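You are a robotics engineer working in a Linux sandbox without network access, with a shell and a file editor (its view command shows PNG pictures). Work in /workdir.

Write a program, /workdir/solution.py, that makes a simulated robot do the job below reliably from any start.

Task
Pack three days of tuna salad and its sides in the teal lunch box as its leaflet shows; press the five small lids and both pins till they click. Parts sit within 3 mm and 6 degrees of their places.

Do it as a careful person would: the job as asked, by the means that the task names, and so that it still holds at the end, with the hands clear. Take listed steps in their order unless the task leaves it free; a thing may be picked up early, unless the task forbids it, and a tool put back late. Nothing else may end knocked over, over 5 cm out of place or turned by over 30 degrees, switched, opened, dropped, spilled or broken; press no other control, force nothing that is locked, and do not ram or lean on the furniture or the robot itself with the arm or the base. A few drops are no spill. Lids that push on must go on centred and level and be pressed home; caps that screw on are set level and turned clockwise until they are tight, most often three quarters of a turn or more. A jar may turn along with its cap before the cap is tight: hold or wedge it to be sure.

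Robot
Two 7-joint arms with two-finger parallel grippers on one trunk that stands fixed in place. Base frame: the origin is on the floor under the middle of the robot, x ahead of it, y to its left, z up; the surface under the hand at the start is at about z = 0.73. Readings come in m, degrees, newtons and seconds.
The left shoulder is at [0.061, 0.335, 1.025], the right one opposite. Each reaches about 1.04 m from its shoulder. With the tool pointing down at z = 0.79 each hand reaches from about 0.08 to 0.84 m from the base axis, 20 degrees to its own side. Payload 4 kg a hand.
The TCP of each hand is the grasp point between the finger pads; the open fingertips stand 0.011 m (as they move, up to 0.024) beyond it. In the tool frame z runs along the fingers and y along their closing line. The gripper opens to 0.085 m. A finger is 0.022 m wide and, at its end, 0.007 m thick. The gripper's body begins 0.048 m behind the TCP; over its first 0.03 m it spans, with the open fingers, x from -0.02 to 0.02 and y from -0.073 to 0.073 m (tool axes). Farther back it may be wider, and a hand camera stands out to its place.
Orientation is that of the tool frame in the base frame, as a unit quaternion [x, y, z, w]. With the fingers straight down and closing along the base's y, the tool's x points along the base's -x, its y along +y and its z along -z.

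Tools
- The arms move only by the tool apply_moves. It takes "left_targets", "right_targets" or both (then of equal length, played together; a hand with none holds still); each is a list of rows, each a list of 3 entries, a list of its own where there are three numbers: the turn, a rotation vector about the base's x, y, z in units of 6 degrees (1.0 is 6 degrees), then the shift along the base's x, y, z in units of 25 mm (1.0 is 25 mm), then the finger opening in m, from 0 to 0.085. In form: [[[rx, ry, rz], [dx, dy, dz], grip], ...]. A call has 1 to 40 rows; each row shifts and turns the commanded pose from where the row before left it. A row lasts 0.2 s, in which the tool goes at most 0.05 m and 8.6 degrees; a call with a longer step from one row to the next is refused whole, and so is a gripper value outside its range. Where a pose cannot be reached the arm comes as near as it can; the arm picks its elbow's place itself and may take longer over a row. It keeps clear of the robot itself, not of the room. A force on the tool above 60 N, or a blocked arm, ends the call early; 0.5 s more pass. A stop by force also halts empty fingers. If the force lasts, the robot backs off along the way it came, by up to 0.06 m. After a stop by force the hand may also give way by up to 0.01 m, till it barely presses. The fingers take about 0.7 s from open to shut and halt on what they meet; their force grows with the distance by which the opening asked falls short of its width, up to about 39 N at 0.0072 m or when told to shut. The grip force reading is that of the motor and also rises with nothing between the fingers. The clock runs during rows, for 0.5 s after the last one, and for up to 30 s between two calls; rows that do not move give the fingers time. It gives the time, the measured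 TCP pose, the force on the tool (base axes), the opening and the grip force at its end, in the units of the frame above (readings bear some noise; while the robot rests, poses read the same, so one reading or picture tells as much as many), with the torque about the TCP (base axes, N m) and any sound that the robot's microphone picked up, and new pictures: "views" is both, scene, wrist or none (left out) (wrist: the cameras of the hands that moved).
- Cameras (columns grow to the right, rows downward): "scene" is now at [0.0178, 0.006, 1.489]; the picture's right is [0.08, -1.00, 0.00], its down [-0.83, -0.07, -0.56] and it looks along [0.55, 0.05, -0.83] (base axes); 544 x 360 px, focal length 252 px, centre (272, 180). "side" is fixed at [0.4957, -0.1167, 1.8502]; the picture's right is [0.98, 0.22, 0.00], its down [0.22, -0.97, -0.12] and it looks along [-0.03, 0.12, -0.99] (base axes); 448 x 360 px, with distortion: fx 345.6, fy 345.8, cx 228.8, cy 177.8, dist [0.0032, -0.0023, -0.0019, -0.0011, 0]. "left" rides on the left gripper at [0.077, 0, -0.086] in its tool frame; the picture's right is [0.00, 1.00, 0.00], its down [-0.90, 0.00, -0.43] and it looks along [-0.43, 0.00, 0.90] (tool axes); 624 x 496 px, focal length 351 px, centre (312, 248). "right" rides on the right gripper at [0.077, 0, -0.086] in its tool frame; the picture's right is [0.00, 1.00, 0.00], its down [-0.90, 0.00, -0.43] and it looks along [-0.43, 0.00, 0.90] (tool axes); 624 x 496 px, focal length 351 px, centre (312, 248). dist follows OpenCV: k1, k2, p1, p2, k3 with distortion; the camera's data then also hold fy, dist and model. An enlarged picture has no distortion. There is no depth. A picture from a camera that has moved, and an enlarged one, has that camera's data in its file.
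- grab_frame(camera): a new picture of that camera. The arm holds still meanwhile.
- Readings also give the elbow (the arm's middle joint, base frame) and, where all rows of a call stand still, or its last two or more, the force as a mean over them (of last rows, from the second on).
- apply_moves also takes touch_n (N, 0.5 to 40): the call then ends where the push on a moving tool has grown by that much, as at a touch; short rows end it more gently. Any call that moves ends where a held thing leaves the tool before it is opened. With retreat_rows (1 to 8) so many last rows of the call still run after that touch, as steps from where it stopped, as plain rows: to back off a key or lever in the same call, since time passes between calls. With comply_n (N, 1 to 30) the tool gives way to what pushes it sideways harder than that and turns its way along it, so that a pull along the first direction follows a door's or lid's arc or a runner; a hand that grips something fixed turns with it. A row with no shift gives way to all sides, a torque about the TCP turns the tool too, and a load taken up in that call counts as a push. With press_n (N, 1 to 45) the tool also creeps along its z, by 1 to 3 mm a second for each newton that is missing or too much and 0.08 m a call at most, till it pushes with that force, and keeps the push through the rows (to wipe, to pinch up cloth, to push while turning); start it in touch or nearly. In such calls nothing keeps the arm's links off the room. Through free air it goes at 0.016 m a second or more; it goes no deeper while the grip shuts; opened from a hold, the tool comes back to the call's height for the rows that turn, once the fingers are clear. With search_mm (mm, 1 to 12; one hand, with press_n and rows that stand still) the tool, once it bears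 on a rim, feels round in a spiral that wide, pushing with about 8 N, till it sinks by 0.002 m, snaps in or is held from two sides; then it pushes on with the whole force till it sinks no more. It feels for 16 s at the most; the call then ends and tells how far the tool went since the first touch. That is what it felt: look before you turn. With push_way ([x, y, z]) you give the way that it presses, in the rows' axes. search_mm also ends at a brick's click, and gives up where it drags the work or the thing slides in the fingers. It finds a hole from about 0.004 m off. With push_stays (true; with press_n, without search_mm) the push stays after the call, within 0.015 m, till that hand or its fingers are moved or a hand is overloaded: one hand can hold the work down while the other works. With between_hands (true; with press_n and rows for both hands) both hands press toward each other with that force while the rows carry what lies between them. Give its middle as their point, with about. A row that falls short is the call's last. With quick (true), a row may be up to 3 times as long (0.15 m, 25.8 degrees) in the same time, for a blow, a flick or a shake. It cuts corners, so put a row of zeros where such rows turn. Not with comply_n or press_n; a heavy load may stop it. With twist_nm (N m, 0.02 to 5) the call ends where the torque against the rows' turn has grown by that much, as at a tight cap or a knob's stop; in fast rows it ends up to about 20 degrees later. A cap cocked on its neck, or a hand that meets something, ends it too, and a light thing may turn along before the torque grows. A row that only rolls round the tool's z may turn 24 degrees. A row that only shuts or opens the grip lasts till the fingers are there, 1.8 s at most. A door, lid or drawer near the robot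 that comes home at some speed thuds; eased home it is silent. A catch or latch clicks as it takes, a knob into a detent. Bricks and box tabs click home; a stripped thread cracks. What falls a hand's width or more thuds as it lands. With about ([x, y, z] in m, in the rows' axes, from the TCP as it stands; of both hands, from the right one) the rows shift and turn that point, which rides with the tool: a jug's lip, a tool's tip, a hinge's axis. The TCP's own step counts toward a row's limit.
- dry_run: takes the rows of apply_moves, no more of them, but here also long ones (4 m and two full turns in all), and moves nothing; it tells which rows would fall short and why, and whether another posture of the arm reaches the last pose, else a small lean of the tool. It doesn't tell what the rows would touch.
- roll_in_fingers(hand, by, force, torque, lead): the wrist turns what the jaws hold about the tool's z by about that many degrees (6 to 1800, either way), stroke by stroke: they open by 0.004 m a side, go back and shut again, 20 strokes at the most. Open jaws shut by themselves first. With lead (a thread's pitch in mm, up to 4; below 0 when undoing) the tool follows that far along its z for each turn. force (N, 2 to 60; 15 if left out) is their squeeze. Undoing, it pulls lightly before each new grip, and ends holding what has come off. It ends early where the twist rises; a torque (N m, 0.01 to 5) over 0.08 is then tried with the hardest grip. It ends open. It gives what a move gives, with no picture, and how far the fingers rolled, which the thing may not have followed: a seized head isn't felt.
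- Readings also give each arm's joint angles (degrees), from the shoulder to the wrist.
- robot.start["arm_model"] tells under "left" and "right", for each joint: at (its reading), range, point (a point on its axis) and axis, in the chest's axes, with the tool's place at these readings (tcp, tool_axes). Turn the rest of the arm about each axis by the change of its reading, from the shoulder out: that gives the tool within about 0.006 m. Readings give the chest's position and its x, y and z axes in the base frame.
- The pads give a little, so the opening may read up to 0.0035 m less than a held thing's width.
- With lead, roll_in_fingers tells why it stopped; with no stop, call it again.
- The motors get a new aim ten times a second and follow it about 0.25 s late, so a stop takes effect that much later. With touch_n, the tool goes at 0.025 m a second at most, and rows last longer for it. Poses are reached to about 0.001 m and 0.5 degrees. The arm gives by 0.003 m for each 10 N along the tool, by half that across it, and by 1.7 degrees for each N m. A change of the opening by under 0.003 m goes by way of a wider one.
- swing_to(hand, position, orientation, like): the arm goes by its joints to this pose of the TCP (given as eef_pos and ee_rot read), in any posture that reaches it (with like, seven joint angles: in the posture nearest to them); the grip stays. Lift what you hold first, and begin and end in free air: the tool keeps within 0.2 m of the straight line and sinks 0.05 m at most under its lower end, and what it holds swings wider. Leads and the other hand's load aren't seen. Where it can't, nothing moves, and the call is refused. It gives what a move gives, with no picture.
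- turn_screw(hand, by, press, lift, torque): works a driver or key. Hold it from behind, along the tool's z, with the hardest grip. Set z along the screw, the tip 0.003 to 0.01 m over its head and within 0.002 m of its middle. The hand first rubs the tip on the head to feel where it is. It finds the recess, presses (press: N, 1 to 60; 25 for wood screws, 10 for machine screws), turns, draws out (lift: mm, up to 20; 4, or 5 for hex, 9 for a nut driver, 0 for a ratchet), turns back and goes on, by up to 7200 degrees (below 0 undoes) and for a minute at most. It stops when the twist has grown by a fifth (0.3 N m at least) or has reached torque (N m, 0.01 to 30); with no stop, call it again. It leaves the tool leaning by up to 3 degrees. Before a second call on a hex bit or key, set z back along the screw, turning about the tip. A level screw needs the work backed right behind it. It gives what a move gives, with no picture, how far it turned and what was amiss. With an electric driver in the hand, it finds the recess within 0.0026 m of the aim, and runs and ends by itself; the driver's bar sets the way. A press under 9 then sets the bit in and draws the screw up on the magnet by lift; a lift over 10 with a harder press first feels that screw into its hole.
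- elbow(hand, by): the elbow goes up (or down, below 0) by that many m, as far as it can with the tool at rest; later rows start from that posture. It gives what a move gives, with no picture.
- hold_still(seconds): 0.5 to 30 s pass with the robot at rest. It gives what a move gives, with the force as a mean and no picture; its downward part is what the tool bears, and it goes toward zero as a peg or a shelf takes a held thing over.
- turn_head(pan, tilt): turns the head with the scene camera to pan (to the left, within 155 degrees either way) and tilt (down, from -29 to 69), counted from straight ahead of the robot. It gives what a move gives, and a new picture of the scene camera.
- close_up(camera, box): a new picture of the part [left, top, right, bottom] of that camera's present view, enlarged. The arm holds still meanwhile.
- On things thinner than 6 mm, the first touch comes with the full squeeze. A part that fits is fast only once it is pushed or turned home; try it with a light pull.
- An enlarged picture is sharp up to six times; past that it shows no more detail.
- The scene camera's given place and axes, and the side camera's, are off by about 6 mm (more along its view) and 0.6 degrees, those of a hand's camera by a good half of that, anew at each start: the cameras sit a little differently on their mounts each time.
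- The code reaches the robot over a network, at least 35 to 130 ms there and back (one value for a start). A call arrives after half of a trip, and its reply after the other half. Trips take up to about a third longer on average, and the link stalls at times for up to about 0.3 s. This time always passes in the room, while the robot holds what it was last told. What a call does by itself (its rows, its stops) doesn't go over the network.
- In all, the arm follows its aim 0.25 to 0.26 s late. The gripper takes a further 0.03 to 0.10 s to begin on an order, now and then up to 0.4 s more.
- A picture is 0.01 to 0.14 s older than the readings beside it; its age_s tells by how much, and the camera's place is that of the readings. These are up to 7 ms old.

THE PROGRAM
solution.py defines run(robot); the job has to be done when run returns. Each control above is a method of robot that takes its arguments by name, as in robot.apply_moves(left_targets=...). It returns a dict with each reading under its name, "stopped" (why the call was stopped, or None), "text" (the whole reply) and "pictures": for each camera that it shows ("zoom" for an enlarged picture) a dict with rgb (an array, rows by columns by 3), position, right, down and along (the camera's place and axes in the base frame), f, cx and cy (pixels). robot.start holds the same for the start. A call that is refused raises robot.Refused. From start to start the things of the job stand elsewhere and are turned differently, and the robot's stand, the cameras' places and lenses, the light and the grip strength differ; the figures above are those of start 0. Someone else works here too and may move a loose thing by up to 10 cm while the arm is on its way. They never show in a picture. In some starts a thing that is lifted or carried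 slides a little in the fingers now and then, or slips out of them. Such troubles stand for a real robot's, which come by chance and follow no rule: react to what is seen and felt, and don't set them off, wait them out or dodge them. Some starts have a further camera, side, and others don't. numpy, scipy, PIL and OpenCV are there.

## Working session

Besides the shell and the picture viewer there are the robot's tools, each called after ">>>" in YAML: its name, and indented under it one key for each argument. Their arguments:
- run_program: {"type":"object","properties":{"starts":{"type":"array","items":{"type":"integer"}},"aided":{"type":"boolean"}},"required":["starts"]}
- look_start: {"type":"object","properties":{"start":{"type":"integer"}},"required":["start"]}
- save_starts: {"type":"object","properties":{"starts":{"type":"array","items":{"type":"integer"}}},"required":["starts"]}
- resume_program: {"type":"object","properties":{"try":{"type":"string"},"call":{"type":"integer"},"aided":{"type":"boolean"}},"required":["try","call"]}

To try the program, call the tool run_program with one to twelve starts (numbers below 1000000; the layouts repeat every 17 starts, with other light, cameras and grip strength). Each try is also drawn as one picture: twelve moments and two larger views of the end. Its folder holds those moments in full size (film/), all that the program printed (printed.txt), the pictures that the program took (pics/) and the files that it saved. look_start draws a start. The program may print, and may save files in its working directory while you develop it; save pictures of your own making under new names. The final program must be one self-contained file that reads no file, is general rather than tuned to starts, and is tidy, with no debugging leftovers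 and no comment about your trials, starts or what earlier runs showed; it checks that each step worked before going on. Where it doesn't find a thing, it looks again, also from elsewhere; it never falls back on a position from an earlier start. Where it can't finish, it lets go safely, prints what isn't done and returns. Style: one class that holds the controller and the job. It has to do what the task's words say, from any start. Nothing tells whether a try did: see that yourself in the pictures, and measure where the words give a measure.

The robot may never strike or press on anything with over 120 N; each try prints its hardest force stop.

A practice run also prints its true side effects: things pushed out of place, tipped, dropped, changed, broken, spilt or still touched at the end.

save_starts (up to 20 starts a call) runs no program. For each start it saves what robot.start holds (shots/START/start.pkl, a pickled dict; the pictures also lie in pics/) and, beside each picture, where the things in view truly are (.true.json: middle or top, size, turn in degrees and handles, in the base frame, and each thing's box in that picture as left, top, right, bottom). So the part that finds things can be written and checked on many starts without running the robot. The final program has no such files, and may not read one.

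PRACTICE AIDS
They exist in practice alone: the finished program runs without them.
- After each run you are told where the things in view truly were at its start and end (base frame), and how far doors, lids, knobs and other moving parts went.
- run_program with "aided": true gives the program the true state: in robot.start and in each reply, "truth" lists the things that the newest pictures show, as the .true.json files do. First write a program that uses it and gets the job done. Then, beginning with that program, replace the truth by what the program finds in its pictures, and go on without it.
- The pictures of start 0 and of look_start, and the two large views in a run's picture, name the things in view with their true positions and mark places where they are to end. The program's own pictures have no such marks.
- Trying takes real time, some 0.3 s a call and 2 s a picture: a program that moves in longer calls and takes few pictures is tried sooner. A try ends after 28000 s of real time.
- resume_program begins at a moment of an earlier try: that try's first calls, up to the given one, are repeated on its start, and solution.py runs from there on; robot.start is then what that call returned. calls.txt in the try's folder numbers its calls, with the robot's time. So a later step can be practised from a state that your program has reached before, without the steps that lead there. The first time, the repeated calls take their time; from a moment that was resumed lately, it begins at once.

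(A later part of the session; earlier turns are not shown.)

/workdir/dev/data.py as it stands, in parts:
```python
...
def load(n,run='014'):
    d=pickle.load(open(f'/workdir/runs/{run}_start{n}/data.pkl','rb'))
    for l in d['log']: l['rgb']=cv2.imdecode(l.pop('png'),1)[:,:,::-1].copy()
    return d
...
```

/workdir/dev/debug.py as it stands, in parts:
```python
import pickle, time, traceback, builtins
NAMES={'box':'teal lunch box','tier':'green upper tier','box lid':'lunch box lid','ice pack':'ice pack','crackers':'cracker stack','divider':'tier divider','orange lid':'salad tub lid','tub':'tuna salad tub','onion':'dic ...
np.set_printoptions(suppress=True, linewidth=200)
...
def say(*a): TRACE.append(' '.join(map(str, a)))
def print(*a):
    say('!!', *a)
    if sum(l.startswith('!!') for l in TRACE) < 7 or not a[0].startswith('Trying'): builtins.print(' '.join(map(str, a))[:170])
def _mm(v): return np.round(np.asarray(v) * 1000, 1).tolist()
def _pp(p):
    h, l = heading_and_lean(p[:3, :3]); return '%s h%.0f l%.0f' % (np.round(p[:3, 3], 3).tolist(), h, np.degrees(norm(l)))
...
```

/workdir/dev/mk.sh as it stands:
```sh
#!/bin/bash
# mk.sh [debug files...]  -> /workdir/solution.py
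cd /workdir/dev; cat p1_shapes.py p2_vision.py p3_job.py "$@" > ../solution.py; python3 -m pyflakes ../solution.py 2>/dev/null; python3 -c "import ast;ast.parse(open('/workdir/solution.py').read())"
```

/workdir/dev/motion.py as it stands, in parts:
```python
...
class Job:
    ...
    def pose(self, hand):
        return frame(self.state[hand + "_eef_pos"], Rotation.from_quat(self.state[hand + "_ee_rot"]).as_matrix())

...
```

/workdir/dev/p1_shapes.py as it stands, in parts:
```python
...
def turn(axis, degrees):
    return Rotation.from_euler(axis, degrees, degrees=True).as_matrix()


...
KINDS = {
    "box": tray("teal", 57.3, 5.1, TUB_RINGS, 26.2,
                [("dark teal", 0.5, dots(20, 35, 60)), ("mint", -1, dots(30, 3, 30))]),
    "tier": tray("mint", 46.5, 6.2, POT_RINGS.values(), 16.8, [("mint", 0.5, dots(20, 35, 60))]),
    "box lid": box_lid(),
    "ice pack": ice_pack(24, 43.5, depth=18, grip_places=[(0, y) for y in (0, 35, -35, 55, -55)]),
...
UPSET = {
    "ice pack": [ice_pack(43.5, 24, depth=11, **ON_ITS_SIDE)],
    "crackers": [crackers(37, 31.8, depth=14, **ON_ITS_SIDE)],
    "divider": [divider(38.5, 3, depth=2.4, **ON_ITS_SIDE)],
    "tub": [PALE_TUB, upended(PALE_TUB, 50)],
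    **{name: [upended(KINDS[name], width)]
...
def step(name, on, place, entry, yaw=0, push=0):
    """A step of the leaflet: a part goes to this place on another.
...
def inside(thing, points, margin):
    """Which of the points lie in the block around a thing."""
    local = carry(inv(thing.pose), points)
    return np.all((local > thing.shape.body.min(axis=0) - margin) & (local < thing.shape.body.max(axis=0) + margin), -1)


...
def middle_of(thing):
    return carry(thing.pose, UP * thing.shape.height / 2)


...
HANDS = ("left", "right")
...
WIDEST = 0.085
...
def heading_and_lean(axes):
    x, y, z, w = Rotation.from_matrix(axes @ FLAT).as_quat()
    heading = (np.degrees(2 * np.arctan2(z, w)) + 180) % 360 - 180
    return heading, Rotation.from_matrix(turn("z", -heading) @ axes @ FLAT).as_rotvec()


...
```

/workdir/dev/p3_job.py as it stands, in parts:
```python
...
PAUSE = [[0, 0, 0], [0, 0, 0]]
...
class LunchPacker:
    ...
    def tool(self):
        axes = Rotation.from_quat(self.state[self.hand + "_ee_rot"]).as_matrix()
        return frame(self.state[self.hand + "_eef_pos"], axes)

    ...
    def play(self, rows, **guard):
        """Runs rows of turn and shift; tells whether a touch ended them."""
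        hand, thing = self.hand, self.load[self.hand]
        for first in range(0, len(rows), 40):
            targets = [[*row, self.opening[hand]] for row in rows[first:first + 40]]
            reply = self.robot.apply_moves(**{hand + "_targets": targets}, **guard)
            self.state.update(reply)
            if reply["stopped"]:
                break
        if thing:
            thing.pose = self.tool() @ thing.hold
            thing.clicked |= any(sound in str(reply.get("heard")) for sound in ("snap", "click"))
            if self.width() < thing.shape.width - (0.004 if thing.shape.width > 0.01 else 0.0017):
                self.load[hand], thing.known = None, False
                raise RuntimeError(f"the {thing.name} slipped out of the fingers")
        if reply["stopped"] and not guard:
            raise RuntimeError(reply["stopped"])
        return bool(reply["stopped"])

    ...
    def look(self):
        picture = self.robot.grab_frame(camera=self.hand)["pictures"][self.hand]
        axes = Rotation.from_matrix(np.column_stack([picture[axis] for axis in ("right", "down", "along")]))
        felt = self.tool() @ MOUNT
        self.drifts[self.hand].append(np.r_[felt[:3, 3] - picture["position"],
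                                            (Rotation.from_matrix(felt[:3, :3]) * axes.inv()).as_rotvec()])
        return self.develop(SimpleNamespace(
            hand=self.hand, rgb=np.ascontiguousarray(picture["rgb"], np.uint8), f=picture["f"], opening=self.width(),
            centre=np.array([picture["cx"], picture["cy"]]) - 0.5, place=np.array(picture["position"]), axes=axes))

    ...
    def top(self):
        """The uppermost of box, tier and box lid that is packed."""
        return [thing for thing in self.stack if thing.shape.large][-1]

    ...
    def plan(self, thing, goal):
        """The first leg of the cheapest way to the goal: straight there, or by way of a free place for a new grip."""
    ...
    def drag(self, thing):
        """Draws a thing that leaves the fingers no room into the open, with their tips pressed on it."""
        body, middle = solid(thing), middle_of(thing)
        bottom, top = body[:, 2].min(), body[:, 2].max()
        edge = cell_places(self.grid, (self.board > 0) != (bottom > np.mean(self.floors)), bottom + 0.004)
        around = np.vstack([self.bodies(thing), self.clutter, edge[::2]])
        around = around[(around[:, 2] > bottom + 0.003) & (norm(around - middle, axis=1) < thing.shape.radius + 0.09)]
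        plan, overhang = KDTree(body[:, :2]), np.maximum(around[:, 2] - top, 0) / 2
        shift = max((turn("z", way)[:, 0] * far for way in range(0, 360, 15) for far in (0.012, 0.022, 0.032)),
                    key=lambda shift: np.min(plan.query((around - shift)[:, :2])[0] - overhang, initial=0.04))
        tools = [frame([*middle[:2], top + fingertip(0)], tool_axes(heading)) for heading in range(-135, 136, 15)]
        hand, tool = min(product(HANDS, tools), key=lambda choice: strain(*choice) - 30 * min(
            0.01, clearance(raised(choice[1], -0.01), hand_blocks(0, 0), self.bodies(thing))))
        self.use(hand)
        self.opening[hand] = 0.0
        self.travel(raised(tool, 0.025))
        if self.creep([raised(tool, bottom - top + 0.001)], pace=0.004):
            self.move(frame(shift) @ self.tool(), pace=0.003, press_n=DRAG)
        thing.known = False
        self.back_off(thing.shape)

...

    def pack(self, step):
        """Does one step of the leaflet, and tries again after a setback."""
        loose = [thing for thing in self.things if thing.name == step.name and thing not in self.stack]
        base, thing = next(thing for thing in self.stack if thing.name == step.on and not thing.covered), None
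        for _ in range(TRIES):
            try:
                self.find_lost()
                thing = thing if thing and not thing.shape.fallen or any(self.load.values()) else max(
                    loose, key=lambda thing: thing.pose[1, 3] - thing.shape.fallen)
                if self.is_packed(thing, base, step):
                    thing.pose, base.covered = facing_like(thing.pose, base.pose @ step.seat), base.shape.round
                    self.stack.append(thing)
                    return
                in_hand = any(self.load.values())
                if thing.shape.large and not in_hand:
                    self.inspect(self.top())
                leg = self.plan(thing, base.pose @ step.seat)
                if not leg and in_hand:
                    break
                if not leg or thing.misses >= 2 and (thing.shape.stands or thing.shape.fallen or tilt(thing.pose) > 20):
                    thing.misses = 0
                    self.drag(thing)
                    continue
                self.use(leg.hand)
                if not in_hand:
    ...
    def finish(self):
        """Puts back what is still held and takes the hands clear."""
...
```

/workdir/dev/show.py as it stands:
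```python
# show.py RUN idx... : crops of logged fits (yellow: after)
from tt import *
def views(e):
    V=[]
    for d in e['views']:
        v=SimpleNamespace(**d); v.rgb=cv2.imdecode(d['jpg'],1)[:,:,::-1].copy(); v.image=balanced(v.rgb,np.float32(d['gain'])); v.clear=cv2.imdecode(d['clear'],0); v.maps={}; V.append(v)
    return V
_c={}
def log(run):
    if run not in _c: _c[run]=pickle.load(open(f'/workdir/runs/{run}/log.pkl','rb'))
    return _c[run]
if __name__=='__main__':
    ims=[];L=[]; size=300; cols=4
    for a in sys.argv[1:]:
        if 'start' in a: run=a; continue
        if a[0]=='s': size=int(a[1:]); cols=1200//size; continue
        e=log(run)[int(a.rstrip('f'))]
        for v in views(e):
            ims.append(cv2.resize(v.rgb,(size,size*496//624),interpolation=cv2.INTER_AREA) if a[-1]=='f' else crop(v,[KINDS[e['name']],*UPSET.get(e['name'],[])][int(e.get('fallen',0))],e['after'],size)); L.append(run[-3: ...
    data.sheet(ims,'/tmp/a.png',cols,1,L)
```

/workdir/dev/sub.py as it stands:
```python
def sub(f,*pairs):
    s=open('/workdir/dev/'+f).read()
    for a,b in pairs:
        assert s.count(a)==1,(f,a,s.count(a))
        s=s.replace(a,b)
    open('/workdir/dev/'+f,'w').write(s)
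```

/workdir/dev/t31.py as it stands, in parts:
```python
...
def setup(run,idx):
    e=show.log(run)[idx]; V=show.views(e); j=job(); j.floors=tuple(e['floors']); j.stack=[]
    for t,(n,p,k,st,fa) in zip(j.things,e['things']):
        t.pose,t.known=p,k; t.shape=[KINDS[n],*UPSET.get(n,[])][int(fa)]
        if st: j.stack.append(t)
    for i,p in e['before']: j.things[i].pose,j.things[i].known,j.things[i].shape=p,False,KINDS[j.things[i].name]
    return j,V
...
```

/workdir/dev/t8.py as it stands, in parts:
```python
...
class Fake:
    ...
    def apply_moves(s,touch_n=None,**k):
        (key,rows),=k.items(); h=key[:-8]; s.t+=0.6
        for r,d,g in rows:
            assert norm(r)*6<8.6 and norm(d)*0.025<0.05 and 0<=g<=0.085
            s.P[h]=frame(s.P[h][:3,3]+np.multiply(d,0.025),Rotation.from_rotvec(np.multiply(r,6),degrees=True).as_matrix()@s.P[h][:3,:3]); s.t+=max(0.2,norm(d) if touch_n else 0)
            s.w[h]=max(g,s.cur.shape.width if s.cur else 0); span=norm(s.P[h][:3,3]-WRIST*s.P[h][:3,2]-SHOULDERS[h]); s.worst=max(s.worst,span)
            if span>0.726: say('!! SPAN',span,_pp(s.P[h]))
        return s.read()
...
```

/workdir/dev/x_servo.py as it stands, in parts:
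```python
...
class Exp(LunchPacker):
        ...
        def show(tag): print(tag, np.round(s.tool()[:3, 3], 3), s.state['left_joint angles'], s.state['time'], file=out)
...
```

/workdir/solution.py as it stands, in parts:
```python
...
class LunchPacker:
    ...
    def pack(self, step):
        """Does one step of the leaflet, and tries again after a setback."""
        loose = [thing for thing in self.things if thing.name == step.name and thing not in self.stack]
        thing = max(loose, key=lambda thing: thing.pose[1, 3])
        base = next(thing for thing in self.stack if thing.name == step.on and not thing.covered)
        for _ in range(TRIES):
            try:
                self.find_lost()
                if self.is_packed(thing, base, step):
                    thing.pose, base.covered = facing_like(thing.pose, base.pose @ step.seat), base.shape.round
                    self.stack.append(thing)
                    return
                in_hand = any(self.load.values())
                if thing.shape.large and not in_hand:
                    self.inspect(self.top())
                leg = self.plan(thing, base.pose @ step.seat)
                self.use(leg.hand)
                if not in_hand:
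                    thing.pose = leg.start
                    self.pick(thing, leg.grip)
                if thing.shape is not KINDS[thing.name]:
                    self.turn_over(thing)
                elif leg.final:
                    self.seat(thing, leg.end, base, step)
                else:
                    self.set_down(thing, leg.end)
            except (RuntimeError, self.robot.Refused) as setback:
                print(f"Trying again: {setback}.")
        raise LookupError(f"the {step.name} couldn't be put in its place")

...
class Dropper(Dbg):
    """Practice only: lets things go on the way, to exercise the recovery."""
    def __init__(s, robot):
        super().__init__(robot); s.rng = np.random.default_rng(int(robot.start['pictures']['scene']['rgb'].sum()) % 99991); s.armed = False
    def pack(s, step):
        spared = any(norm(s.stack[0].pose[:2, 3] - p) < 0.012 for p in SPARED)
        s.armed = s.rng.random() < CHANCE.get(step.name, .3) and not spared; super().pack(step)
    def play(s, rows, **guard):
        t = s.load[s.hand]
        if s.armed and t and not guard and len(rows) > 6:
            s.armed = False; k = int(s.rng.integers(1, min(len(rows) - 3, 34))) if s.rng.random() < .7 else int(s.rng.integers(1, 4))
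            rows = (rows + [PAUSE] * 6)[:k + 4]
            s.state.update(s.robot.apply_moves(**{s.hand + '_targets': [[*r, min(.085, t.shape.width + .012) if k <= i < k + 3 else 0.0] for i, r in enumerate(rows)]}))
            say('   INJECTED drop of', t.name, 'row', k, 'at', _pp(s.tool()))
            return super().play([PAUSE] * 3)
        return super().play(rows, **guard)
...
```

```bash
cd /workdir/dev; export OMP_NUM_THREADS=1; python3 - <<'E'
from sub import sub
sub('p3_job.py',
('''                thing = thing if thing and not thing.shape.fallen or any(self.load.values()) else max(
                    loose, key=lambda thing: thing.pose[1, 3] - thing.shape.fallen)
''','''                in_hand = any(self.load.values())
                if thing.shape.fallen and not in_hand:
                    thing = self.choose(step.name)
'''),
('''                in_hand = any(self.load.values())
                if thing.shape.large and''','''                if thing.shape.large and'''),
('''        loose = [thing for thing in self.things if thing.name == step.name and thing not in self.stack]
        base, thing = next(thing for thing in self.stack if thing.name == step.on and not thing.covered), None
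''','''        base = next(thing for thing in self.stack if thing.name == step.on and not thing.covered)
        thing = self.choose(step.name)
'''),
('''    def pack(self, step):''','''    def choose(self, name):
        """The next part of a kind: one that has fallen into the lunch box, else upright ones from left to right."""
        return max((thing for thing in self.things if thing.name == name and thing not in self.stack),
                   key=lambda thing: (inside(self.top(), middle_of(thing), 0.005), not thing.shape.fallen, thing.pose[1, 3]))

    def pack(self, step):'''))
E
cat > drops.py <<'E'
CHANCE = {'ice pack': .8, 'tub': .35, 'orange lid': .3, 'tier': .4, 'red lid': .35, 'divider': .6, 'crackers': .8, 'box lid': .4, 'pin': .6}
class Dropper(Dbg):
    """Practice only: lets things go on the way, to exercise the recovery."""
    def __init__(s, robot):
        super().__init__(robot); s.rng = np.random.default_rng(int(robot.start['pictures']['scene']['rgb'].sum()) % 99991); s.armed = False
    def pack(s, step):
        s.armed = s.rng.random() < CHANCE.get(step.name, .3)
        try: super().pack(step)
        except (StopIteration, ValueError) as e: say('SKIP', step.name, repr(e), traceback.format_exc()[-300:] * isinstance(e, ValueError))
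        except LookupError as e:
            print('SKIPPED', step.name, e); s.finish(); s.opening = dict.fromkeys(HANDS, WIDEST)
            for t in [t for t in s.things if not t.known] or [s.choose(step.name)]:
                if t in s.stack: raise
                s.things.remove(t)
    def play(s, rows, **guard):
        t = s.load[s.hand]
        if s.armed and t and not guard and len(rows) > 6:
            s.armed = False; k = int(s.rng.integers(1, min(len(rows) - 3, 34))) if s.rng.random() < .3 else int(s.rng.integers(1, 4))
            rows = (rows + [PAUSE] * 6)[:k + 4]
            s.state.update(s.robot.apply_moves(**{s.hand + '_targets': [[*r, min(.085, t.shape.width + .012) if k <= i < k + 3 else 0.0] for i, r in enumerate(rows)]}))
            say('   INJECTED drop of', t.name, 'row', k, 'at', _pp(s.tool()))
            return super().play([PAUSE] * 3)
        return super().play(rows, **guard)
JOB = Dropper
E
sed -i "s/if sum(l.startswith('!!') for l in TRACE) < 7 or not a\[0\].startswith('Trying'): builtins/if not a[0].startswith('Trying'): builtins/" debug.py
./mk.sh debug.py drops.py
cat > t34.py <<'E'
# offline: drag choice and turn_over choice with a fake robot
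from t31 import *
import pickle
for run,idx,name in (('022_start35',5,'ice pack'),('022_start36',3,'ice pack'),('022_start37',84,'divider')):
    L=show.log(run); e=L[idx]; j,V=setup(run,idx); m=[q for q in L if q['tag']=='map'][0]; j.clutter,j.board=m['clutter'],m['board']
    for t,(n,p,k,st,fa) in zip(j.things,e['things']): t.pose,t.known,t.shape=p,k,[KINDS[n],*UPSET.get(n,[])][int(fa)]
    t=j.things[e['before'][0][0]]
    j.use=lambda h:print('use',h); j.travel=lambda g:print('travel',g[:3,3].round(3),heading_and_lean(g[:3,:3])[0].round()); j.creep=lambda g,pace:True; j.tool=lambda:np.eye(4); j.move=lambda g,**k:print('shift',g[:3,3].round(3)); j.back_off=lambda s:0
    print(name,middle_of(t).round(3),j.choose(name) is t); j.drag(t)
E
python3 t34.py
```

```text
ice pack [0.451 0.198 0.754] True
use right
travel [0.451 0.198 0.816] 0.0
shift [-0.016  0.028  0.   ]
ice pack [0.509 0.121 0.768] True
use left
travel [0.509 0.121 0.843] 0.0
shift [-0.028 -0.016  0.   ]
divider [0.406 0.238 0.757] False
use right
travel [0.406 0.238 0.808] 0.0
shift [0.032 0.    0.   ]
```

```bash
cd /workdir/dev; export OMP_NUM_THREADS=1; python3 - <<'E'
from sub import sub
sub('p3_job.py',
('''        plan, overhang = KDTree(body[:, :2]), np.maximum(around[:, 2] - top, 0) / 2
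        shift = max((turn("z", way)[:, 0] * far for way in range(0, 360, 15) for far in (0.012, 0.022, 0.032)),
                    key=lambda shift: np.min(plan.query((around - shift)[:, :2])[0] - overhang, initial=0.04))
''','''        footprint, overhang = KDTree(body[:, :2]), np.maximum(around[:, 2] - top, 0) / 2

        def room(shift):
            return np.min(footprint.query((around - shift)[:, :2])[0] - overhang, initial=0.03) - 0.1 * norm(shift)

        shift = max((turn("z", yaw)[:, 0] * far for yaw in range(0, 360, 15) for far in (0.012, 0.022, 0.032)), key=room)
'''))
E
python3 t34.py | grep shift; ./mk.sh debug.py drops.py
```

```text
shift [-0.012  0.003  0.   ]
shift [-0.003 -0.012  0.   ]
shift [0.022 0.    0.   ]
```

>>> run_program:
  starts: [35,36,44,45,46,47,48,49,50,51]
  aided: true

```text
start 35: the program ran to its end; ended at 2047 s after 847 calls; force stops 0; side effects: none; picture: runs/023_start35/film.png
truly, at the start (base frame, m): teal lunch box middle [0.552, 0.195, 0.771], turned -90.0 degrees; ice pack middle [0.438, 0.22, 0.764], turned -90.0 degrees; tuna salad tub middle [0.536, -0.271, 0.75], turned 12.0 degrees; tuna salad tub middle [0.686, -0.066, 0.756], turned 2.0 degrees; tuna salad tub middle [0.507, -0.158, 0.762], turned -83.0 degrees; green upper tier middle [0.574, 0.47, 0.765], turned -90.0 degrees; tier divider middle [0.34, 0.225, 0.765], turned 0.0 degrees; tier divider middle [0.38, 0.225, 0.765], turned 0.0 degrees; mayonnaise pot middle [0.431, -0.133, 0.759], turned 138.0 degrees; mustard pot middle [0.317, -0.231, 0.747], turned -8.0 degrees; diced celery pot middle [0.682, -0.155, 0.747], turned -60.0 degrees; diced onion pot middle [0.42, -0.049, 0.759], turned 140.0 degrees; cracker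 stack middle [0.382, 0.095, 0.761], turned -90.0 degrees; lunch box lid middle [0.402, 0.47, 0.758], turned -90.0 degrees; salad tub lid middle [0.419, -0.292, 0.735], turned 90.0 degrees; salad tub lid middle [0.573, 0.002, 0.747], turned 102.0 degrees
truly, at the end (base frame, m): teal lunch box middle [0.51, 0.203, 0.771], turned -80.0 degrees; ice pack middle [0.414, 0.215, 0.754], turned -79.0 degrees; tuna salad tub middle [0.498, 0.136, 0.767], turned 140.0 degrees; tuna salad tub middle [0.474, 0.261, 0.767], turned 40.0 degrees; tuna salad tub middle [0.486, 0.199, 0.767], turned -2.0 degrees; green upper tier middle [0.511, 0.203, 0.817], turned -80.0 degrees; tier divider middle [0.517, 0.171, 0.819], turned -80.0 degrees; tier divider middle [0.505, 0.235, 0.819], turned -80.0 degrees; mayonnaise pot middle [0.529, 0.273, 0.817], turned -96.0 degrees; mustard pot middle [0.469, 0.262, 0.817], turned -169.0 degrees; diced celery pot middle [0.553, 0.144, 0.817], turned -58.0 degrees; diced onion pot middle [0.493, 0.133, 0.817], turned 128.0 degrees; cracker stack middle [0.512, 0.203, 0.819], turned -80.0 degrees; lunch box lid middle [0.511, 0.203, 0.851], turned -79.0 degrees; salad tub lid middle [0.498, 0.136, 0.787], turned 66.0 degrees; salad tub lid middle [0.474, 0.261, 0.787], turned 158.0 degrees
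SKIPPED ice pack the ice pack couldn't be put in its place
The lunch box is packed and pinned shut.

start 36: the program ran to its end; ended at 1890 s after 843 calls; force stops 0; side effects: none; picture: runs/023_start36/film.png
truly, at the start (base frame, m): teal lunch box middle [0.602, 0.095, 0.771], turned -90.0 degrees; ice pack middle [0.488, 0.12, 0.764], turned -90.0 degrees; tuna salad tub middle [0.628, -0.087, 0.762], turned -102.0 degrees; tuna salad tub middle [0.652, -0.178, 0.762], turned -90.0 degrees; tuna salad tub middle [0.652, -0.266, 0.762], turned -90.0 degrees; green upper tier middle [0.633, 0.434, 0.765], turned 91.0 degrees; tier divider middle [0.39, 0.125, 0.765], turned 0.0 degrees; tier divider middle [0.43, 0.125, 0.765], turned 0.0 degrees; mayonnaise pot middle [0.593, -0.378, 0.747], turned 56.0 degrees; mustard pot middle [0.473, -0.094, 0.759], turned -116.0 degrees; diced celery pot middle [0.491, -0.364, 0.747], turned 172.0 degrees; diced onion pot middle [0.729, -0.324, 0.747], turned 87.0 degrees; cracker stack middle [0.461, 0.24, 0.761], turned -70.0 degrees; lunch box lid middle [0.454, 0.428, 0.758], turned -96.0 degrees; salad tub lid middle [0.732, -0.241, 0.742], turned -111.0 degrees; salad tub lid middle [0.56, -0.178, 0.747], turned -90.0 degrees
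truly, at the end (base frame, m): teal lunch box middle [0.603, 0.095, 0.771], turned -90.0 degrees; ice pack middle [0.508, 0.119, 0.766], turned -90.0 degrees; tuna salad tub middle [0.579, 0.032, 0.767], turned 159.0 degrees; tuna salad tub middle [0.579, 0.159, 0.767], turned 117.0 degrees; tuna salad tub middle [0.579, 0.096, 0.767], turned 17.0 degrees; green upper tier middle [0.602, 0.095, 0.817], turned 90.0 degrees; tier divider middle [0.602, 0.063, 0.819], turned 90.0 degrees; tier divider middle [0.603, 0.128, 0.819], turned 90.0 degrees; mayonnaise pot middle [0.633, 0.161, 0.817], turned 164.0 degrees; mustard pot middle [0.572, 0.161, 0.817], turned 47.0 degrees; diced celery pot middle [0.634, 0.029, 0.817], turned 26.0 degrees; diced onion pot middle [0.571, 0.029, 0.817], turned 97.0 degrees; cracker stack middle [0.602, 0.096, 0.819], turned -90.0 degrees; lunch box lid middle [0.603, 0.096, 0.851], turned -90.0 degrees; salad tub lid middle [0.579, 0.096, 0.787], turned -75.0 degrees; salad tub lid middle [0.579, 0.159, 0.787], turned 99.0 degrees
SKIPPED ice pack the ice pack couldn't be put in its place
SKIPPED pin the pin couldn't be put in its place
The lunch box is packed and pinned shut.

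start 44: the program ran to its end; ended at 2429 s after 857 calls; force stops 0; side effects: none; picture: runs/023_start44/film.png
truly, at the start (base frame, m): teal lunch box middle [0.502, 0.245, 0.771], turned -90.0 degrees; ice pack middle [0.388, 0.27, 0.764], turned -90.0 degrees; tuna salad tub middle [0.638, -0.021, 0.756], turned -160.0 degrees; tuna salad tub middle [0.54, 0.068, 0.762], turned -2.0 degrees; tuna salad tub middle [0.471, -0.021, 0.762], turned -35.0 degrees; green upper tier middle [0.524, 0.52, 0.765], turned -90.0 degrees; tier divider middle [0.29, 0.275, 0.765], turned 0.0 degrees; tier divider middle [0.33, 0.275, 0.765], turned 0.0 degrees; mayonnaise pot middle [0.366, 0.078, 0.759], turned -122.0 degrees; mustard pot middle [0.375, -0.063, 0.759], turned 144.0 degrees; diced celery pot middle [0.33, -0.204, 0.747], turned 131.0 degrees; diced onion pot middle [0.399, -0.209, 0.747], turned -11.0 degrees; cracker stack middle [0.332, 0.145, 0.761], turned -90.0 degrees; lunch box lid middle [0.352, 0.52, 0.758], turned -90.0 degrees; salad tub lid middle [0.46, 0.06, 0.747], turned -90.0 degrees; salad tub lid middle [0.758, -0.069, 0.735], turned 3.0 degrees
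truly, at the end (base frame, m): teal lunch box middle [0.519, 0.245, 0.771], turned -92.0 degrees; ice pack middle [0.386, 0.272, 0.754], turned 118.0 degrees; tuna salad tub middle [0.493, 0.183, 0.767], turned -113.0 degrees; tuna salad tub middle [0.476, 0.212, 0.87], turned -168.0 degrees; tuna salad tub middle [0.494, 0.245, 0.767], turned -108.0 degrees; green upper tier middle [0.519, 0.245, 0.817], turned -92.0 degrees; tier divider middle [0.517, 0.212, 0.819], turned -92.0 degrees; tier divider middle [0.52, 0.277, 0.819], turned 88.0 degrees; mayonnaise pot middle [0.553, 0.31, 0.817], turned 56.0 degrees; mustard pot middle [0.375, -0.063, 0.759], turned 144.0 degrees; diced celery pot middle [0.33, -0.204, 0.747], turned 131.0 degrees; diced onion pot middle [0.486, 0.18, 0.817], turned 60.0 degrees; cracker stack middle [0.52, 0.245, 0.819], turned -92.0 degrees; lunch box lid middle [0.519, 0.245, 0.851], turned -92.0 degrees; salad tub lid middle [0.494, 0.245, 0.787], turned -38.0 degrees; salad tub lid middle [0.493, 0.183, 0.787], turned 55.0 degrees
SKIPPED ice pack the ice pack couldn't be put in its place
SKIPPED tub the tub couldn't be put in its place
SKIPPED mustard the mustard couldn't be put in its place
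SKIPPED red lid the red lid couldn't be put in its place
SKIPPED celery the celery couldn't be put in its place
The lunch box is packed and pinned shut.

start 45: the program ran to its end; ended at 1750 s after 709 calls; force stops 10, the hardest at 76 N; side effects: none; picture: runs/023_start45/film.png
truly, at the start (base frame, m): teal lunch box middle [0.602, 0.245, 0.771], turned -90.0 degrees; ice pack middle [0.488, 0.27, 0.764], turned -90.0 degrees; tuna salad tub middle [0.745, -0.147, 0.75], turned -175.0 degrees; tuna salad tub middle [0.652, -0.028, 0.762], turned -90.0 degrees; tuna salad tub middle [0.652, -0.116, 0.762], turned -90.0 degrees; green upper tier middle [0.624, 0.52, 0.765], turned -90.0 degrees; tier divider middle [0.39, 0.275, 0.765], turned 0.0 degrees; tier divider middle [0.43, 0.275, 0.765], turned 0.0 degrees; mayonnaise pot middle [0.612, 0.072, 0.759], turned 30.0 degrees; mustard pot middle [0.373, -0.192, 0.747], turned 13.0 degrees; diced celery pot middle [0.618, -0.188, 0.747], turned 86.0 degrees; diced onion pot middle [0.529, -0.19, 0.747], turned 21.0 degrees; cracker stack middle [0.432, 0.145, 0.761], turned -90.0 degrees; lunch box lid middle [0.452, 0.52, 0.758], turned -90.0 degrees; salad tub lid middle [0.455, -0.123, 0.747], turned 16.0 degrees; salad tub lid middle [0.56, -0.028, 0.747], turned -90.0 degrees
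truly, at the end (base frame, m): teal lunch box middle [0.603, 0.245, 0.771], turned -90.0 degrees; ice pack middle [0.64, 0.244, 0.769], turned -90.0 degrees; tuna salad tub middle [0.578, 0.181, 0.767], turned 105.0 degrees; tuna salad tub middle [0.58, 0.308, 0.767], turned -24.0 degrees; tuna salad tub middle [0.579, 0.246, 0.767], turned -99.0 degrees; green upper tier middle [0.603, 0.244, 0.817], turned -90.0 degrees; tier divider middle [0.493, 0.228, 0.743], turned 178.0 degrees; tier divider middle [0.604, 0.277, 0.819], turned -90.0 degrees; mayonnaise pot middle [0.634, 0.31, 0.817], turned 174.0 degrees; mustard pot middle [0.573, 0.311, 0.817], turned -166.0 degrees; diced celery pot middle [0.635, 0.179, 0.817], turned 113.0 degrees; diced onion pot middle [0.573, 0.179, 0.817], turned 23.0 degrees; cracker stack middle [0.603, 0.243, 0.819], turned -90.0 degrees; lunch box lid middle [0.604, 0.244, 0.851], turned -90.0 degrees; salad tub lid middle [0.578, 0.181, 0.787], turned -173.0 degrees; salad tub lid middle [0.58, 0.308, 0.787], turned -44.0 degrees
SKIPPED divider the divider couldn't be put in its place
SKIPPED pin the pin couldn't be put in its place
The lunch box is packed and pinned shut.

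start 46: the program ran to its end; ended at 1472 s after 688 calls; force stops 0; side effects: lunch celery on the floor; picture: runs/023_start46/film.png
truly, at the start (base frame, m): teal lunch box middle [0.552, 0.145, 0.771], turned -90.0 degrees; ice pack middle [0.438, 0.17, 0.764], turned -90.0 degrees; tuna salad tub middle [0.602, -0.04, 0.762], turned -90.0 degrees; tuna salad tub middle [0.63, -0.12, 0.762], turned 24.0 degrees; tuna salad tub middle [0.684, -0.247, 0.756], turned -28.0 degrees; green upper tier middle [0.574, 0.42, 0.765], turned -90.0 degrees; tier divider middle [0.34, 0.175, 0.765], turned 0.0 degrees; tier divider middle [0.38, 0.175, 0.765], turned 0.0 degrees; mayonnaise pot middle [0.41, -0.082, 0.759], turned 2.0 degrees; mustard pot middle [0.353, -0.226, 0.759], turned -109.0 degrees; diced celery pot middle [0.55, -0.289, 0.747], turned -114.0 degrees; diced onion pot middle [0.432, -0.231, 0.759], turned -90.0 degrees; cracker stack middle [0.382, 0.045, 0.761], turned -90.0 degrees; lunch box lid middle [0.402, 0.42, 0.758], turned -90.0 degrees; salad tub lid middle [0.507, -0.057, 0.747], turned -70.0 degrees; salad tub lid middle [0.42, -0.319, 0.735], turned -61.0 degrees
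truly, at the end (base frame, m): teal lunch box middle [0.552, 0.145, 0.771], turned -90.0 degrees; ice pack middle [0.589, 0.146, 0.769], turned -90.0 degrees; tuna salad tub middle [0.529, 0.209, 0.767], turned 171.0 degrees; tuna salad tub middle [0.528, 0.146, 0.767], turned -21.0 degrees; green upper tier middle [0.552, 0.145, 0.817], turned -90.0 degrees; tier divider middle [0.552, 0.177, 0.819], turned -90.0 degrees; tier divider middle [0.553, 0.111, 0.819], turned 90.0 degrees; mayonnaise pot middle [0.583, 0.211, 0.817], turned 119.0 degrees; mustard pot middle [0.522, 0.211, 0.817], turned 133.0 degrees; diced celery pot middle [0.338, -0.543, 0.017], turned -56.0 degrees; diced onion pot middle [0.522, 0.078, 0.817], turned 4.0 degrees; cracker stack middle [0.553, 0.145, 0.819], turned -90.0 degrees; lunch box lid middle [0.552, 0.145, 0.851], turned -90.0 degrees; salad tub lid middle [0.529, 0.209, 0.787], turned -16.0 degrees; salad tub lid middle [0.528, 0.083, 0.787], turned -97.0 degrees; salad tub lid middle [0.528, 0.146, 0.787], turned -10.0 degrees
SKIPPED celery can't find the celery
The lunch box is packed and pinned shut.

start 47: the program ran to its end; ended at 2375 s after 1052 calls; force stops 0; side effects: none; picture: runs/023_start47/film.png
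truly, at the start (base frame, m): teal lunch box middle [0.551, 0.294, 0.771], turned -90.0 degrees; ice pack middle [0.437, 0.318, 0.764], turned -90.0 degrees; tuna salad tub middle [0.69, 0.008, 0.75], turned -2.0 degrees; tuna salad tub middle [0.566, 0.041, 0.762], turned 111.0 degrees; tuna salad tub middle [0.689, -0.067, 0.75], turned 7.0 degrees; green upper tier middle [0.571, 0.569, 0.765], turned -90.0 degrees; tier divider middle [0.339, 0.323, 0.765], turned 0.0 degrees; tier divider middle [0.379, 0.323, 0.765], turned 0.0 degrees; mayonnaise pot middle [0.486, 0.096, 0.759], turned 75.0 degrees; mustard pot middle [0.425, 0.089, 0.759], turned -64.0 degrees; diced celery pot middle [0.583, -0.096, 0.759], turned 44.0 degrees; diced onion pot middle [0.387, -0.164, 0.747], turned -156.0 degrees; cracker stack middle [0.382, 0.193, 0.761], turned -90.0 degrees; lunch box lid middle [0.376, 0.575, 0.758], turned -83.0 degrees; salad tub lid middle [0.428, -0.019, 0.747], turned 1.0 degrees; salad tub lid middle [0.316, -0.087, 0.745], turned -79.0 degrees
truly, at the end (base frame, m): teal lunch box middle [0.552, 0.297, 0.771], turned -90.0 degrees; ice pack middle [0.418, 0.314, 0.754], turned -88.0 degrees; tuna salad tub middle [0.529, 0.297, 0.767], turned 87.0 degrees; tuna salad tub middle [0.528, 0.359, 0.767], turned 168.0 degrees; tuna salad tub middle [0.529, 0.233, 0.767], turned -146.0 degrees; green upper tier middle [0.552, 0.298, 0.817], turned -90.0 degrees; tier divider middle [0.553, 0.265, 0.819], turned -90.0 degrees; tier divider middle [0.552, 0.331, 0.819], turned -90.0 degrees; mayonnaise pot middle [0.583, 0.364, 0.817], turned -129.0 degrees; mustard pot middle [0.521, 0.363, 0.817], turned 66.0 degrees; diced celery pot middle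 [0.583, 0.232, 0.817], turned -35.0 degrees; diced onion pot middle [0.522, 0.232, 0.817], turned -83.0 degrees; cracker stack middle [0.552, 0.291, 0.819], turned -90.0 degrees; lunch box lid middle [0.553, 0.297, 0.851], turned -90.0 degrees; salad tub lid middle [0.528, 0.359, 0.787], turned 165.0 degrees; salad tub lid middle [0.529, 0.233, 0.787], turned -25.0 degrees
SKIPPED ice pack the ice pack couldn't be put in its place
SKIPPED pin the pin couldn't be put in its place
The lunch box is packed and pinned shut.

start 48: the program ran to its end; ended at 1467 s after 654 calls; force stops 0; side effects: lunch tub2 on the floor; picture: runs/023_start48/film.png
truly, at the start (base frame, m): teal lunch box middle [0.543, 0.2, 0.771], turned -91.0 degrees; ice pack middle [0.429, 0.226, 0.764], turned -91.0 degrees; tuna salad tub middle [0.591, 0.014, 0.762], turned -91.0 degrees; tuna salad tub middle [0.624, -0.063, 0.762], turned -107.0 degrees; tuna salad tub middle [0.314, -0.159, 0.762], turned 56.0 degrees; green upper tier middle [0.568, 0.474, 0.765], turned -91.0 degrees; tier divider middle [0.331, 0.232, 0.765], turned -1.0 degrees; tier divider middle [0.371, 0.232, 0.765], turned -1.0 degrees; mayonnaise pot middle [0.421, 0.029, 0.759], turned -91.0 degrees; mustard pot middle [0.558, -0.226, 0.747], turned 100.0 degrees; diced celery pot middle [0.636, -0.2, 0.759], turned 117.0 degrees; diced onion pot middle [0.486, -0.277, 0.747], turned 82.0 degrees; cracker stack middle [0.372, 0.102, 0.761], turned -91.0 degrees; lunch box lid middle [0.397, 0.477, 0.758], turned -91.0 degrees; salad tub lid middle [0.499, 0.015, 0.747], turned -91.0 degrees; salad tub lid middle [0.469, -0.067, 0.747], turned 10.0 degrees
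truly, at the end (base frame, m): teal lunch box middle [0.543, 0.2, 0.771], turned -91.0 degrees; ice pack middle [0.581, 0.199, 0.769], turned -91.0 degrees; tuna salad tub middle [0.519, 0.262, 0.767], turned -38.0 degrees; tuna salad tub middle [0.518, 0.2, 0.767], turned -27.0 degrees; tuna salad tub middle [-0.116, 0.244, 0.025], turned -41.0 degrees; green upper tier middle [0.543, 0.2, 0.817], turned -90.0 degrees; tier divider middle [0.542, 0.167, 0.819], turned 90.0 degrees; tier divider middle [0.544, 0.232, 0.819], turned -90.0 degrees; mayonnaise pot middle [0.574, 0.265, 0.817], turned 72.0 degrees; mustard pot middle [0.512, 0.266, 0.817], turned -170.0 degrees; diced celery pot middle [0.574, 0.134, 0.817], turned 117.0 degrees; diced onion pot middle [0.512, 0.133, 0.817], turned -83.0 degrees; cracker stack middle [0.543, 0.2, 0.819], turned -91.0 degrees; lunch box lid middle [0.544, 0.199, 0.851], turned -90.0 degrees; salad tub lid middle [0.519, 0.262, 0.787], turned -46.0 degrees; salad tub lid middle [0.518, 0.2, 0.787], turned 71.0 degrees
SKIPPED tub can't find the tub
SKIPPED pin can't find the pin
The lunch box is packed and pinned shut.

start 49: the program ran to its end; ended at 3626 s after 1791 calls; force stops 10, the hardest at 82 N; side effects: none; picture: runs/023_start49/film.png
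truly, at the start (base frame, m): teal lunch box middle [0.604, 0.137, 0.771], turned -90.0 degrees; ice pack middle [0.49, 0.163, 0.764], turned -90.0 degrees; tuna salad tub middle [0.479, -0.079, 0.762], turned -175.0 degrees; tuna salad tub middle [0.742, -0.137, 0.75], turned 77.0 degrees; tuna salad tub middle [0.58, -0.165, 0.762], turned 120.0 degrees; green upper tier middle [0.627, 0.412, 0.765], turned -90.0 degrees; tier divider middle [0.392, 0.168, 0.765], turned 0.0 degrees; tier divider middle [0.432, 0.168, 0.765], turned 0.0 degrees; mayonnaise pot middle [0.67, -0.12, 0.759], turned 114.0 degrees; mustard pot middle [0.751, -0.208, 0.747], turned 101.0 degrees; diced celery pot middle [0.496, -0.198, 0.759], turned 104.0 degrees; diced onion pot middle [0.584, -0.294, 0.747], turned 138.0 degrees; cracker stack middle [0.434, 0.038, 0.761], turned -90.0 degrees; lunch box lid middle [0.455, 0.413, 0.758], turned -90.0 degrees; salad tub lid middle [0.569, -0.05, 0.747], turned -152.0 degrees; salad tub lid middle [0.397, -0.151, 0.747], turned 81.0 degrees
truly, at the end (base frame, m): teal lunch box middle [0.608, 0.135, 0.771], turned -93.0 degrees; ice pack middle [0.645, 0.133, 0.769], turned -93.0 degrees; tuna salad tub middle [0.586, 0.199, 0.767], turned -158.0 degrees; tuna salad tub middle [0.583, 0.136, 0.767], turned 156.0 degrees; tuna salad tub middle [0.58, 0.074, 0.767], turned -143.0 degrees; green upper tier middle [0.608, 0.136, 0.817], turned -93.0 degrees; tier divider middle [0.61, 0.169, 0.819], turned -93.0 degrees; tier divider middle [0.503, 0.184, 0.743], turned -180.0 degrees; mayonnaise pot middle [0.611, 0.201, 0.819], turned -90.0 degrees; mustard pot middle [0.572, 0.203, 0.82], turned -102.0 degrees; diced celery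 pot middle [0.585, 0.135, 0.817], turned -39.0 degrees; diced onion pot middle [0.554, 0.073, 0.821], turned -93.0 degrees; cracker stack middle [0.598, -0.082, 0.761], turned -91.0 degrees; lunch box lid middle [0.458, 0.419, 0.758], turned -91.0 degrees; salad tub lid middle [0.586, 0.199, 0.787], turned -110.0 degrees; salad tub lid middle [0.583, 0.136, 0.787], turned -120.0 degrees
SKIPPED divider the divider couldn't be put in its place
SKIPPED crackers the crackers couldn't be put in its place
SKIPPED box lid the box lid couldn't be put in its place
SKIPPED pin the pin couldn't be put in its place
The lunch box is packed and pinned shut.

start 50: the program ran to its end; ended at 1366 s after 598 calls; force stops 0; side effects: lunch tub1 on the floor; picture: runs/023_start50/film.png
truly, at the start (base frame, m): teal lunch box middle [0.552, 0.195, 0.771], turned -90.0 degrees; ice pack middle [0.427, 0.211, 0.764], turned -87.0 degrees; tuna salad tub middle [0.592, 0.027, 0.762], turned -66.0 degrees; tuna salad tub middle [0.307, -0.21, 0.758], turned -125.0 degrees; tuna salad tub middle [0.685, -0.196, 0.75], turned 1.0 degrees; green upper tier middle [0.574, 0.47, 0.765], turned -90.0 degrees; tier divider middle [0.34, 0.225, 0.765], turned 0.0 degrees; tier divider middle [0.38, 0.225, 0.765], turned 0.0 degrees; mayonnaise pot middle [0.411, 0.039, 0.759], turned 63.0 degrees; mustard pot middle [0.437, -0.268, 0.747], turned 69.0 degrees; diced celery pot middle [0.596, -0.162, 0.759], turned -41.0 degrees; diced onion pot middle [0.474, 0.023, 0.759], turned -55.0 degrees; cracker stack middle [0.382, 0.095, 0.761], turned -90.0 degrees; lunch box lid middle [0.383, 0.525, 0.758], turned -77.0 degrees; salad tub lid middle [0.614,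 -0.092, 0.747], turned -90.0 degrees; salad tub lid middle [0.51, -0.078, 0.747], turned -90.0 degrees
truly, at the end (base frame, m): teal lunch box middle [0.553, 0.195, 0.771], turned -90.0 degrees; ice pack middle [0.592, 0.195, 0.769], turned -90.0 degrees; tuna salad tub middle [0.529, 0.259, 0.767], turned -13.0 degrees; tuna salad tub middle [-0.162, -0.617, 0.025], turned -22.0 degrees; tuna salad tub middle [0.529, 0.194, 0.767], turned 90.0 degrees; green upper tier middle [0.554, 0.195, 0.817], turned -90.0 degrees; tier divider middle [0.554, 0.161, 0.819], turned 90.0 degrees; tier divider middle [0.554, 0.228, 0.819], turned 90.0 degrees; mayonnaise pot middle [0.586, 0.26, 0.817], turned 161.0 degrees; mustard pot middle [0.524, 0.261, 0.817], turned -30.0 degrees; diced celery pot middle [0.585, 0.129, 0.817], turned 135.0 degrees; diced onion pot middle [0.48, 0.022, 0.759], turned -61.0 degrees; cracker stack middle [0.385, 0.095, 0.761], turned -91.0 degrees; lunch box lid middle [0.554, 0.195, 0.851], turned -90.0 degrees; salad tub lid middle [0.529, 0.194, 0.787], turned 89.0 degrees; salad tub lid middle [0.529, 0.259, 0.787], turned -37.0 degrees
SKIPPED tub can't find the tub
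SKIPPED onion the onion couldn't be put in its place
SKIPPED crackers the crackers couldn't be put in its place
The lunch box is packed and pinned shut.

start 51: the program ran to its end; ended at 1990 s after 797 calls; force stops 6, the hardest at 72 N; side effects: none; picture: runs/023_start51/film.png
truly, at the start (base frame, m): teal lunch box middle [0.602, 0.095, 0.771], turned -90.0 degrees; ice pack middle [0.488, 0.12, 0.764], turned -90.0 degrees; tuna salad tub middle [0.652, -0.09, 0.762], turned -90.0 degrees; tuna salad tub middle [0.609, -0.354, 0.75], turned 131.0 degrees; tuna salad tub middle [0.738, -0.285, 0.75], turned -152.0 degrees; green upper tier middle [0.624, 0.37, 0.765], turned -90.0 degrees; tier divider middle [0.39, 0.125, 0.765], turned 0.0 degrees; tier divider middle [0.43, 0.125, 0.765], turned 0.0 degrees; mayonnaise pot middle [0.583, -0.08, 0.759], turned 84.0 degrees; mustard pot middle [0.377, -0.252, 0.759], turned 72.0 degrees; diced celery pot middle [0.66, -0.179, 0.759], turned -86.0 degrees; diced onion pot middle [0.38, -0.361, 0.747], turned 52.0 degrees; cracker stack middle [0.432, -0.005, 0.761], turned -90.0 degrees; lunch box lid middle [0.452, 0.37, 0.758], turned -90.0 degrees; salad tub lid middle [0.735, -0.16, 0.741], turned -5.0 degrees; salad tub lid middle [0.56, -0.178, 0.747], turned -90.0 degrees
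truly, at the end (base frame, m): teal lunch box middle [0.603, 0.095, 0.771], turned -91.0 degrees; ice pack middle [0.641, 0.094, 0.769], turned -91.0 degrees; tuna salad tub middle [0.58, 0.158, 0.767], turned 135.0 degrees; tuna salad tub middle [0.58, 0.032, 0.767], turned -114.0 degrees; tuna salad tub middle [0.58, 0.095, 0.767], turned -44.0 degrees; green upper tier middle [0.603, 0.094, 0.817], turned -91.0 degrees; tier divider middle [0.157, 0.132, 0.047], turned 101.0 degrees; tier divider middle [0.603, 0.127, 0.819], turned 89.0 degrees; mayonnaise pot middle [0.634, 0.16, 0.817], turned -46.0 degrees; mustard pot middle [0.572, 0.161, 0.817], turned 102.0 degrees; diced celery pot middle [0.633, 0.028, 0.817], turned -86.0 degrees; diced onion pot middle [0.571, 0.029, 0.817], turned 116.0 degrees; cracker stack middle [0.602, 0.095, 0.819], turned -91.0 degrees; lunch box lid middle [0.603, 0.094, 0.851], turned -91.0 degrees; salad tub lid middle [0.58, 0.158, 0.787], turned 113.0 degrees; salad tub lid middle [0.58, 0.095, 0.787], turned -1.0 degrees
SKIPPED divider the divider couldn't be put in its place
SKIPPED pin the pin couldn't be put in its place
The lunch box is packed and pinned shut.
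```

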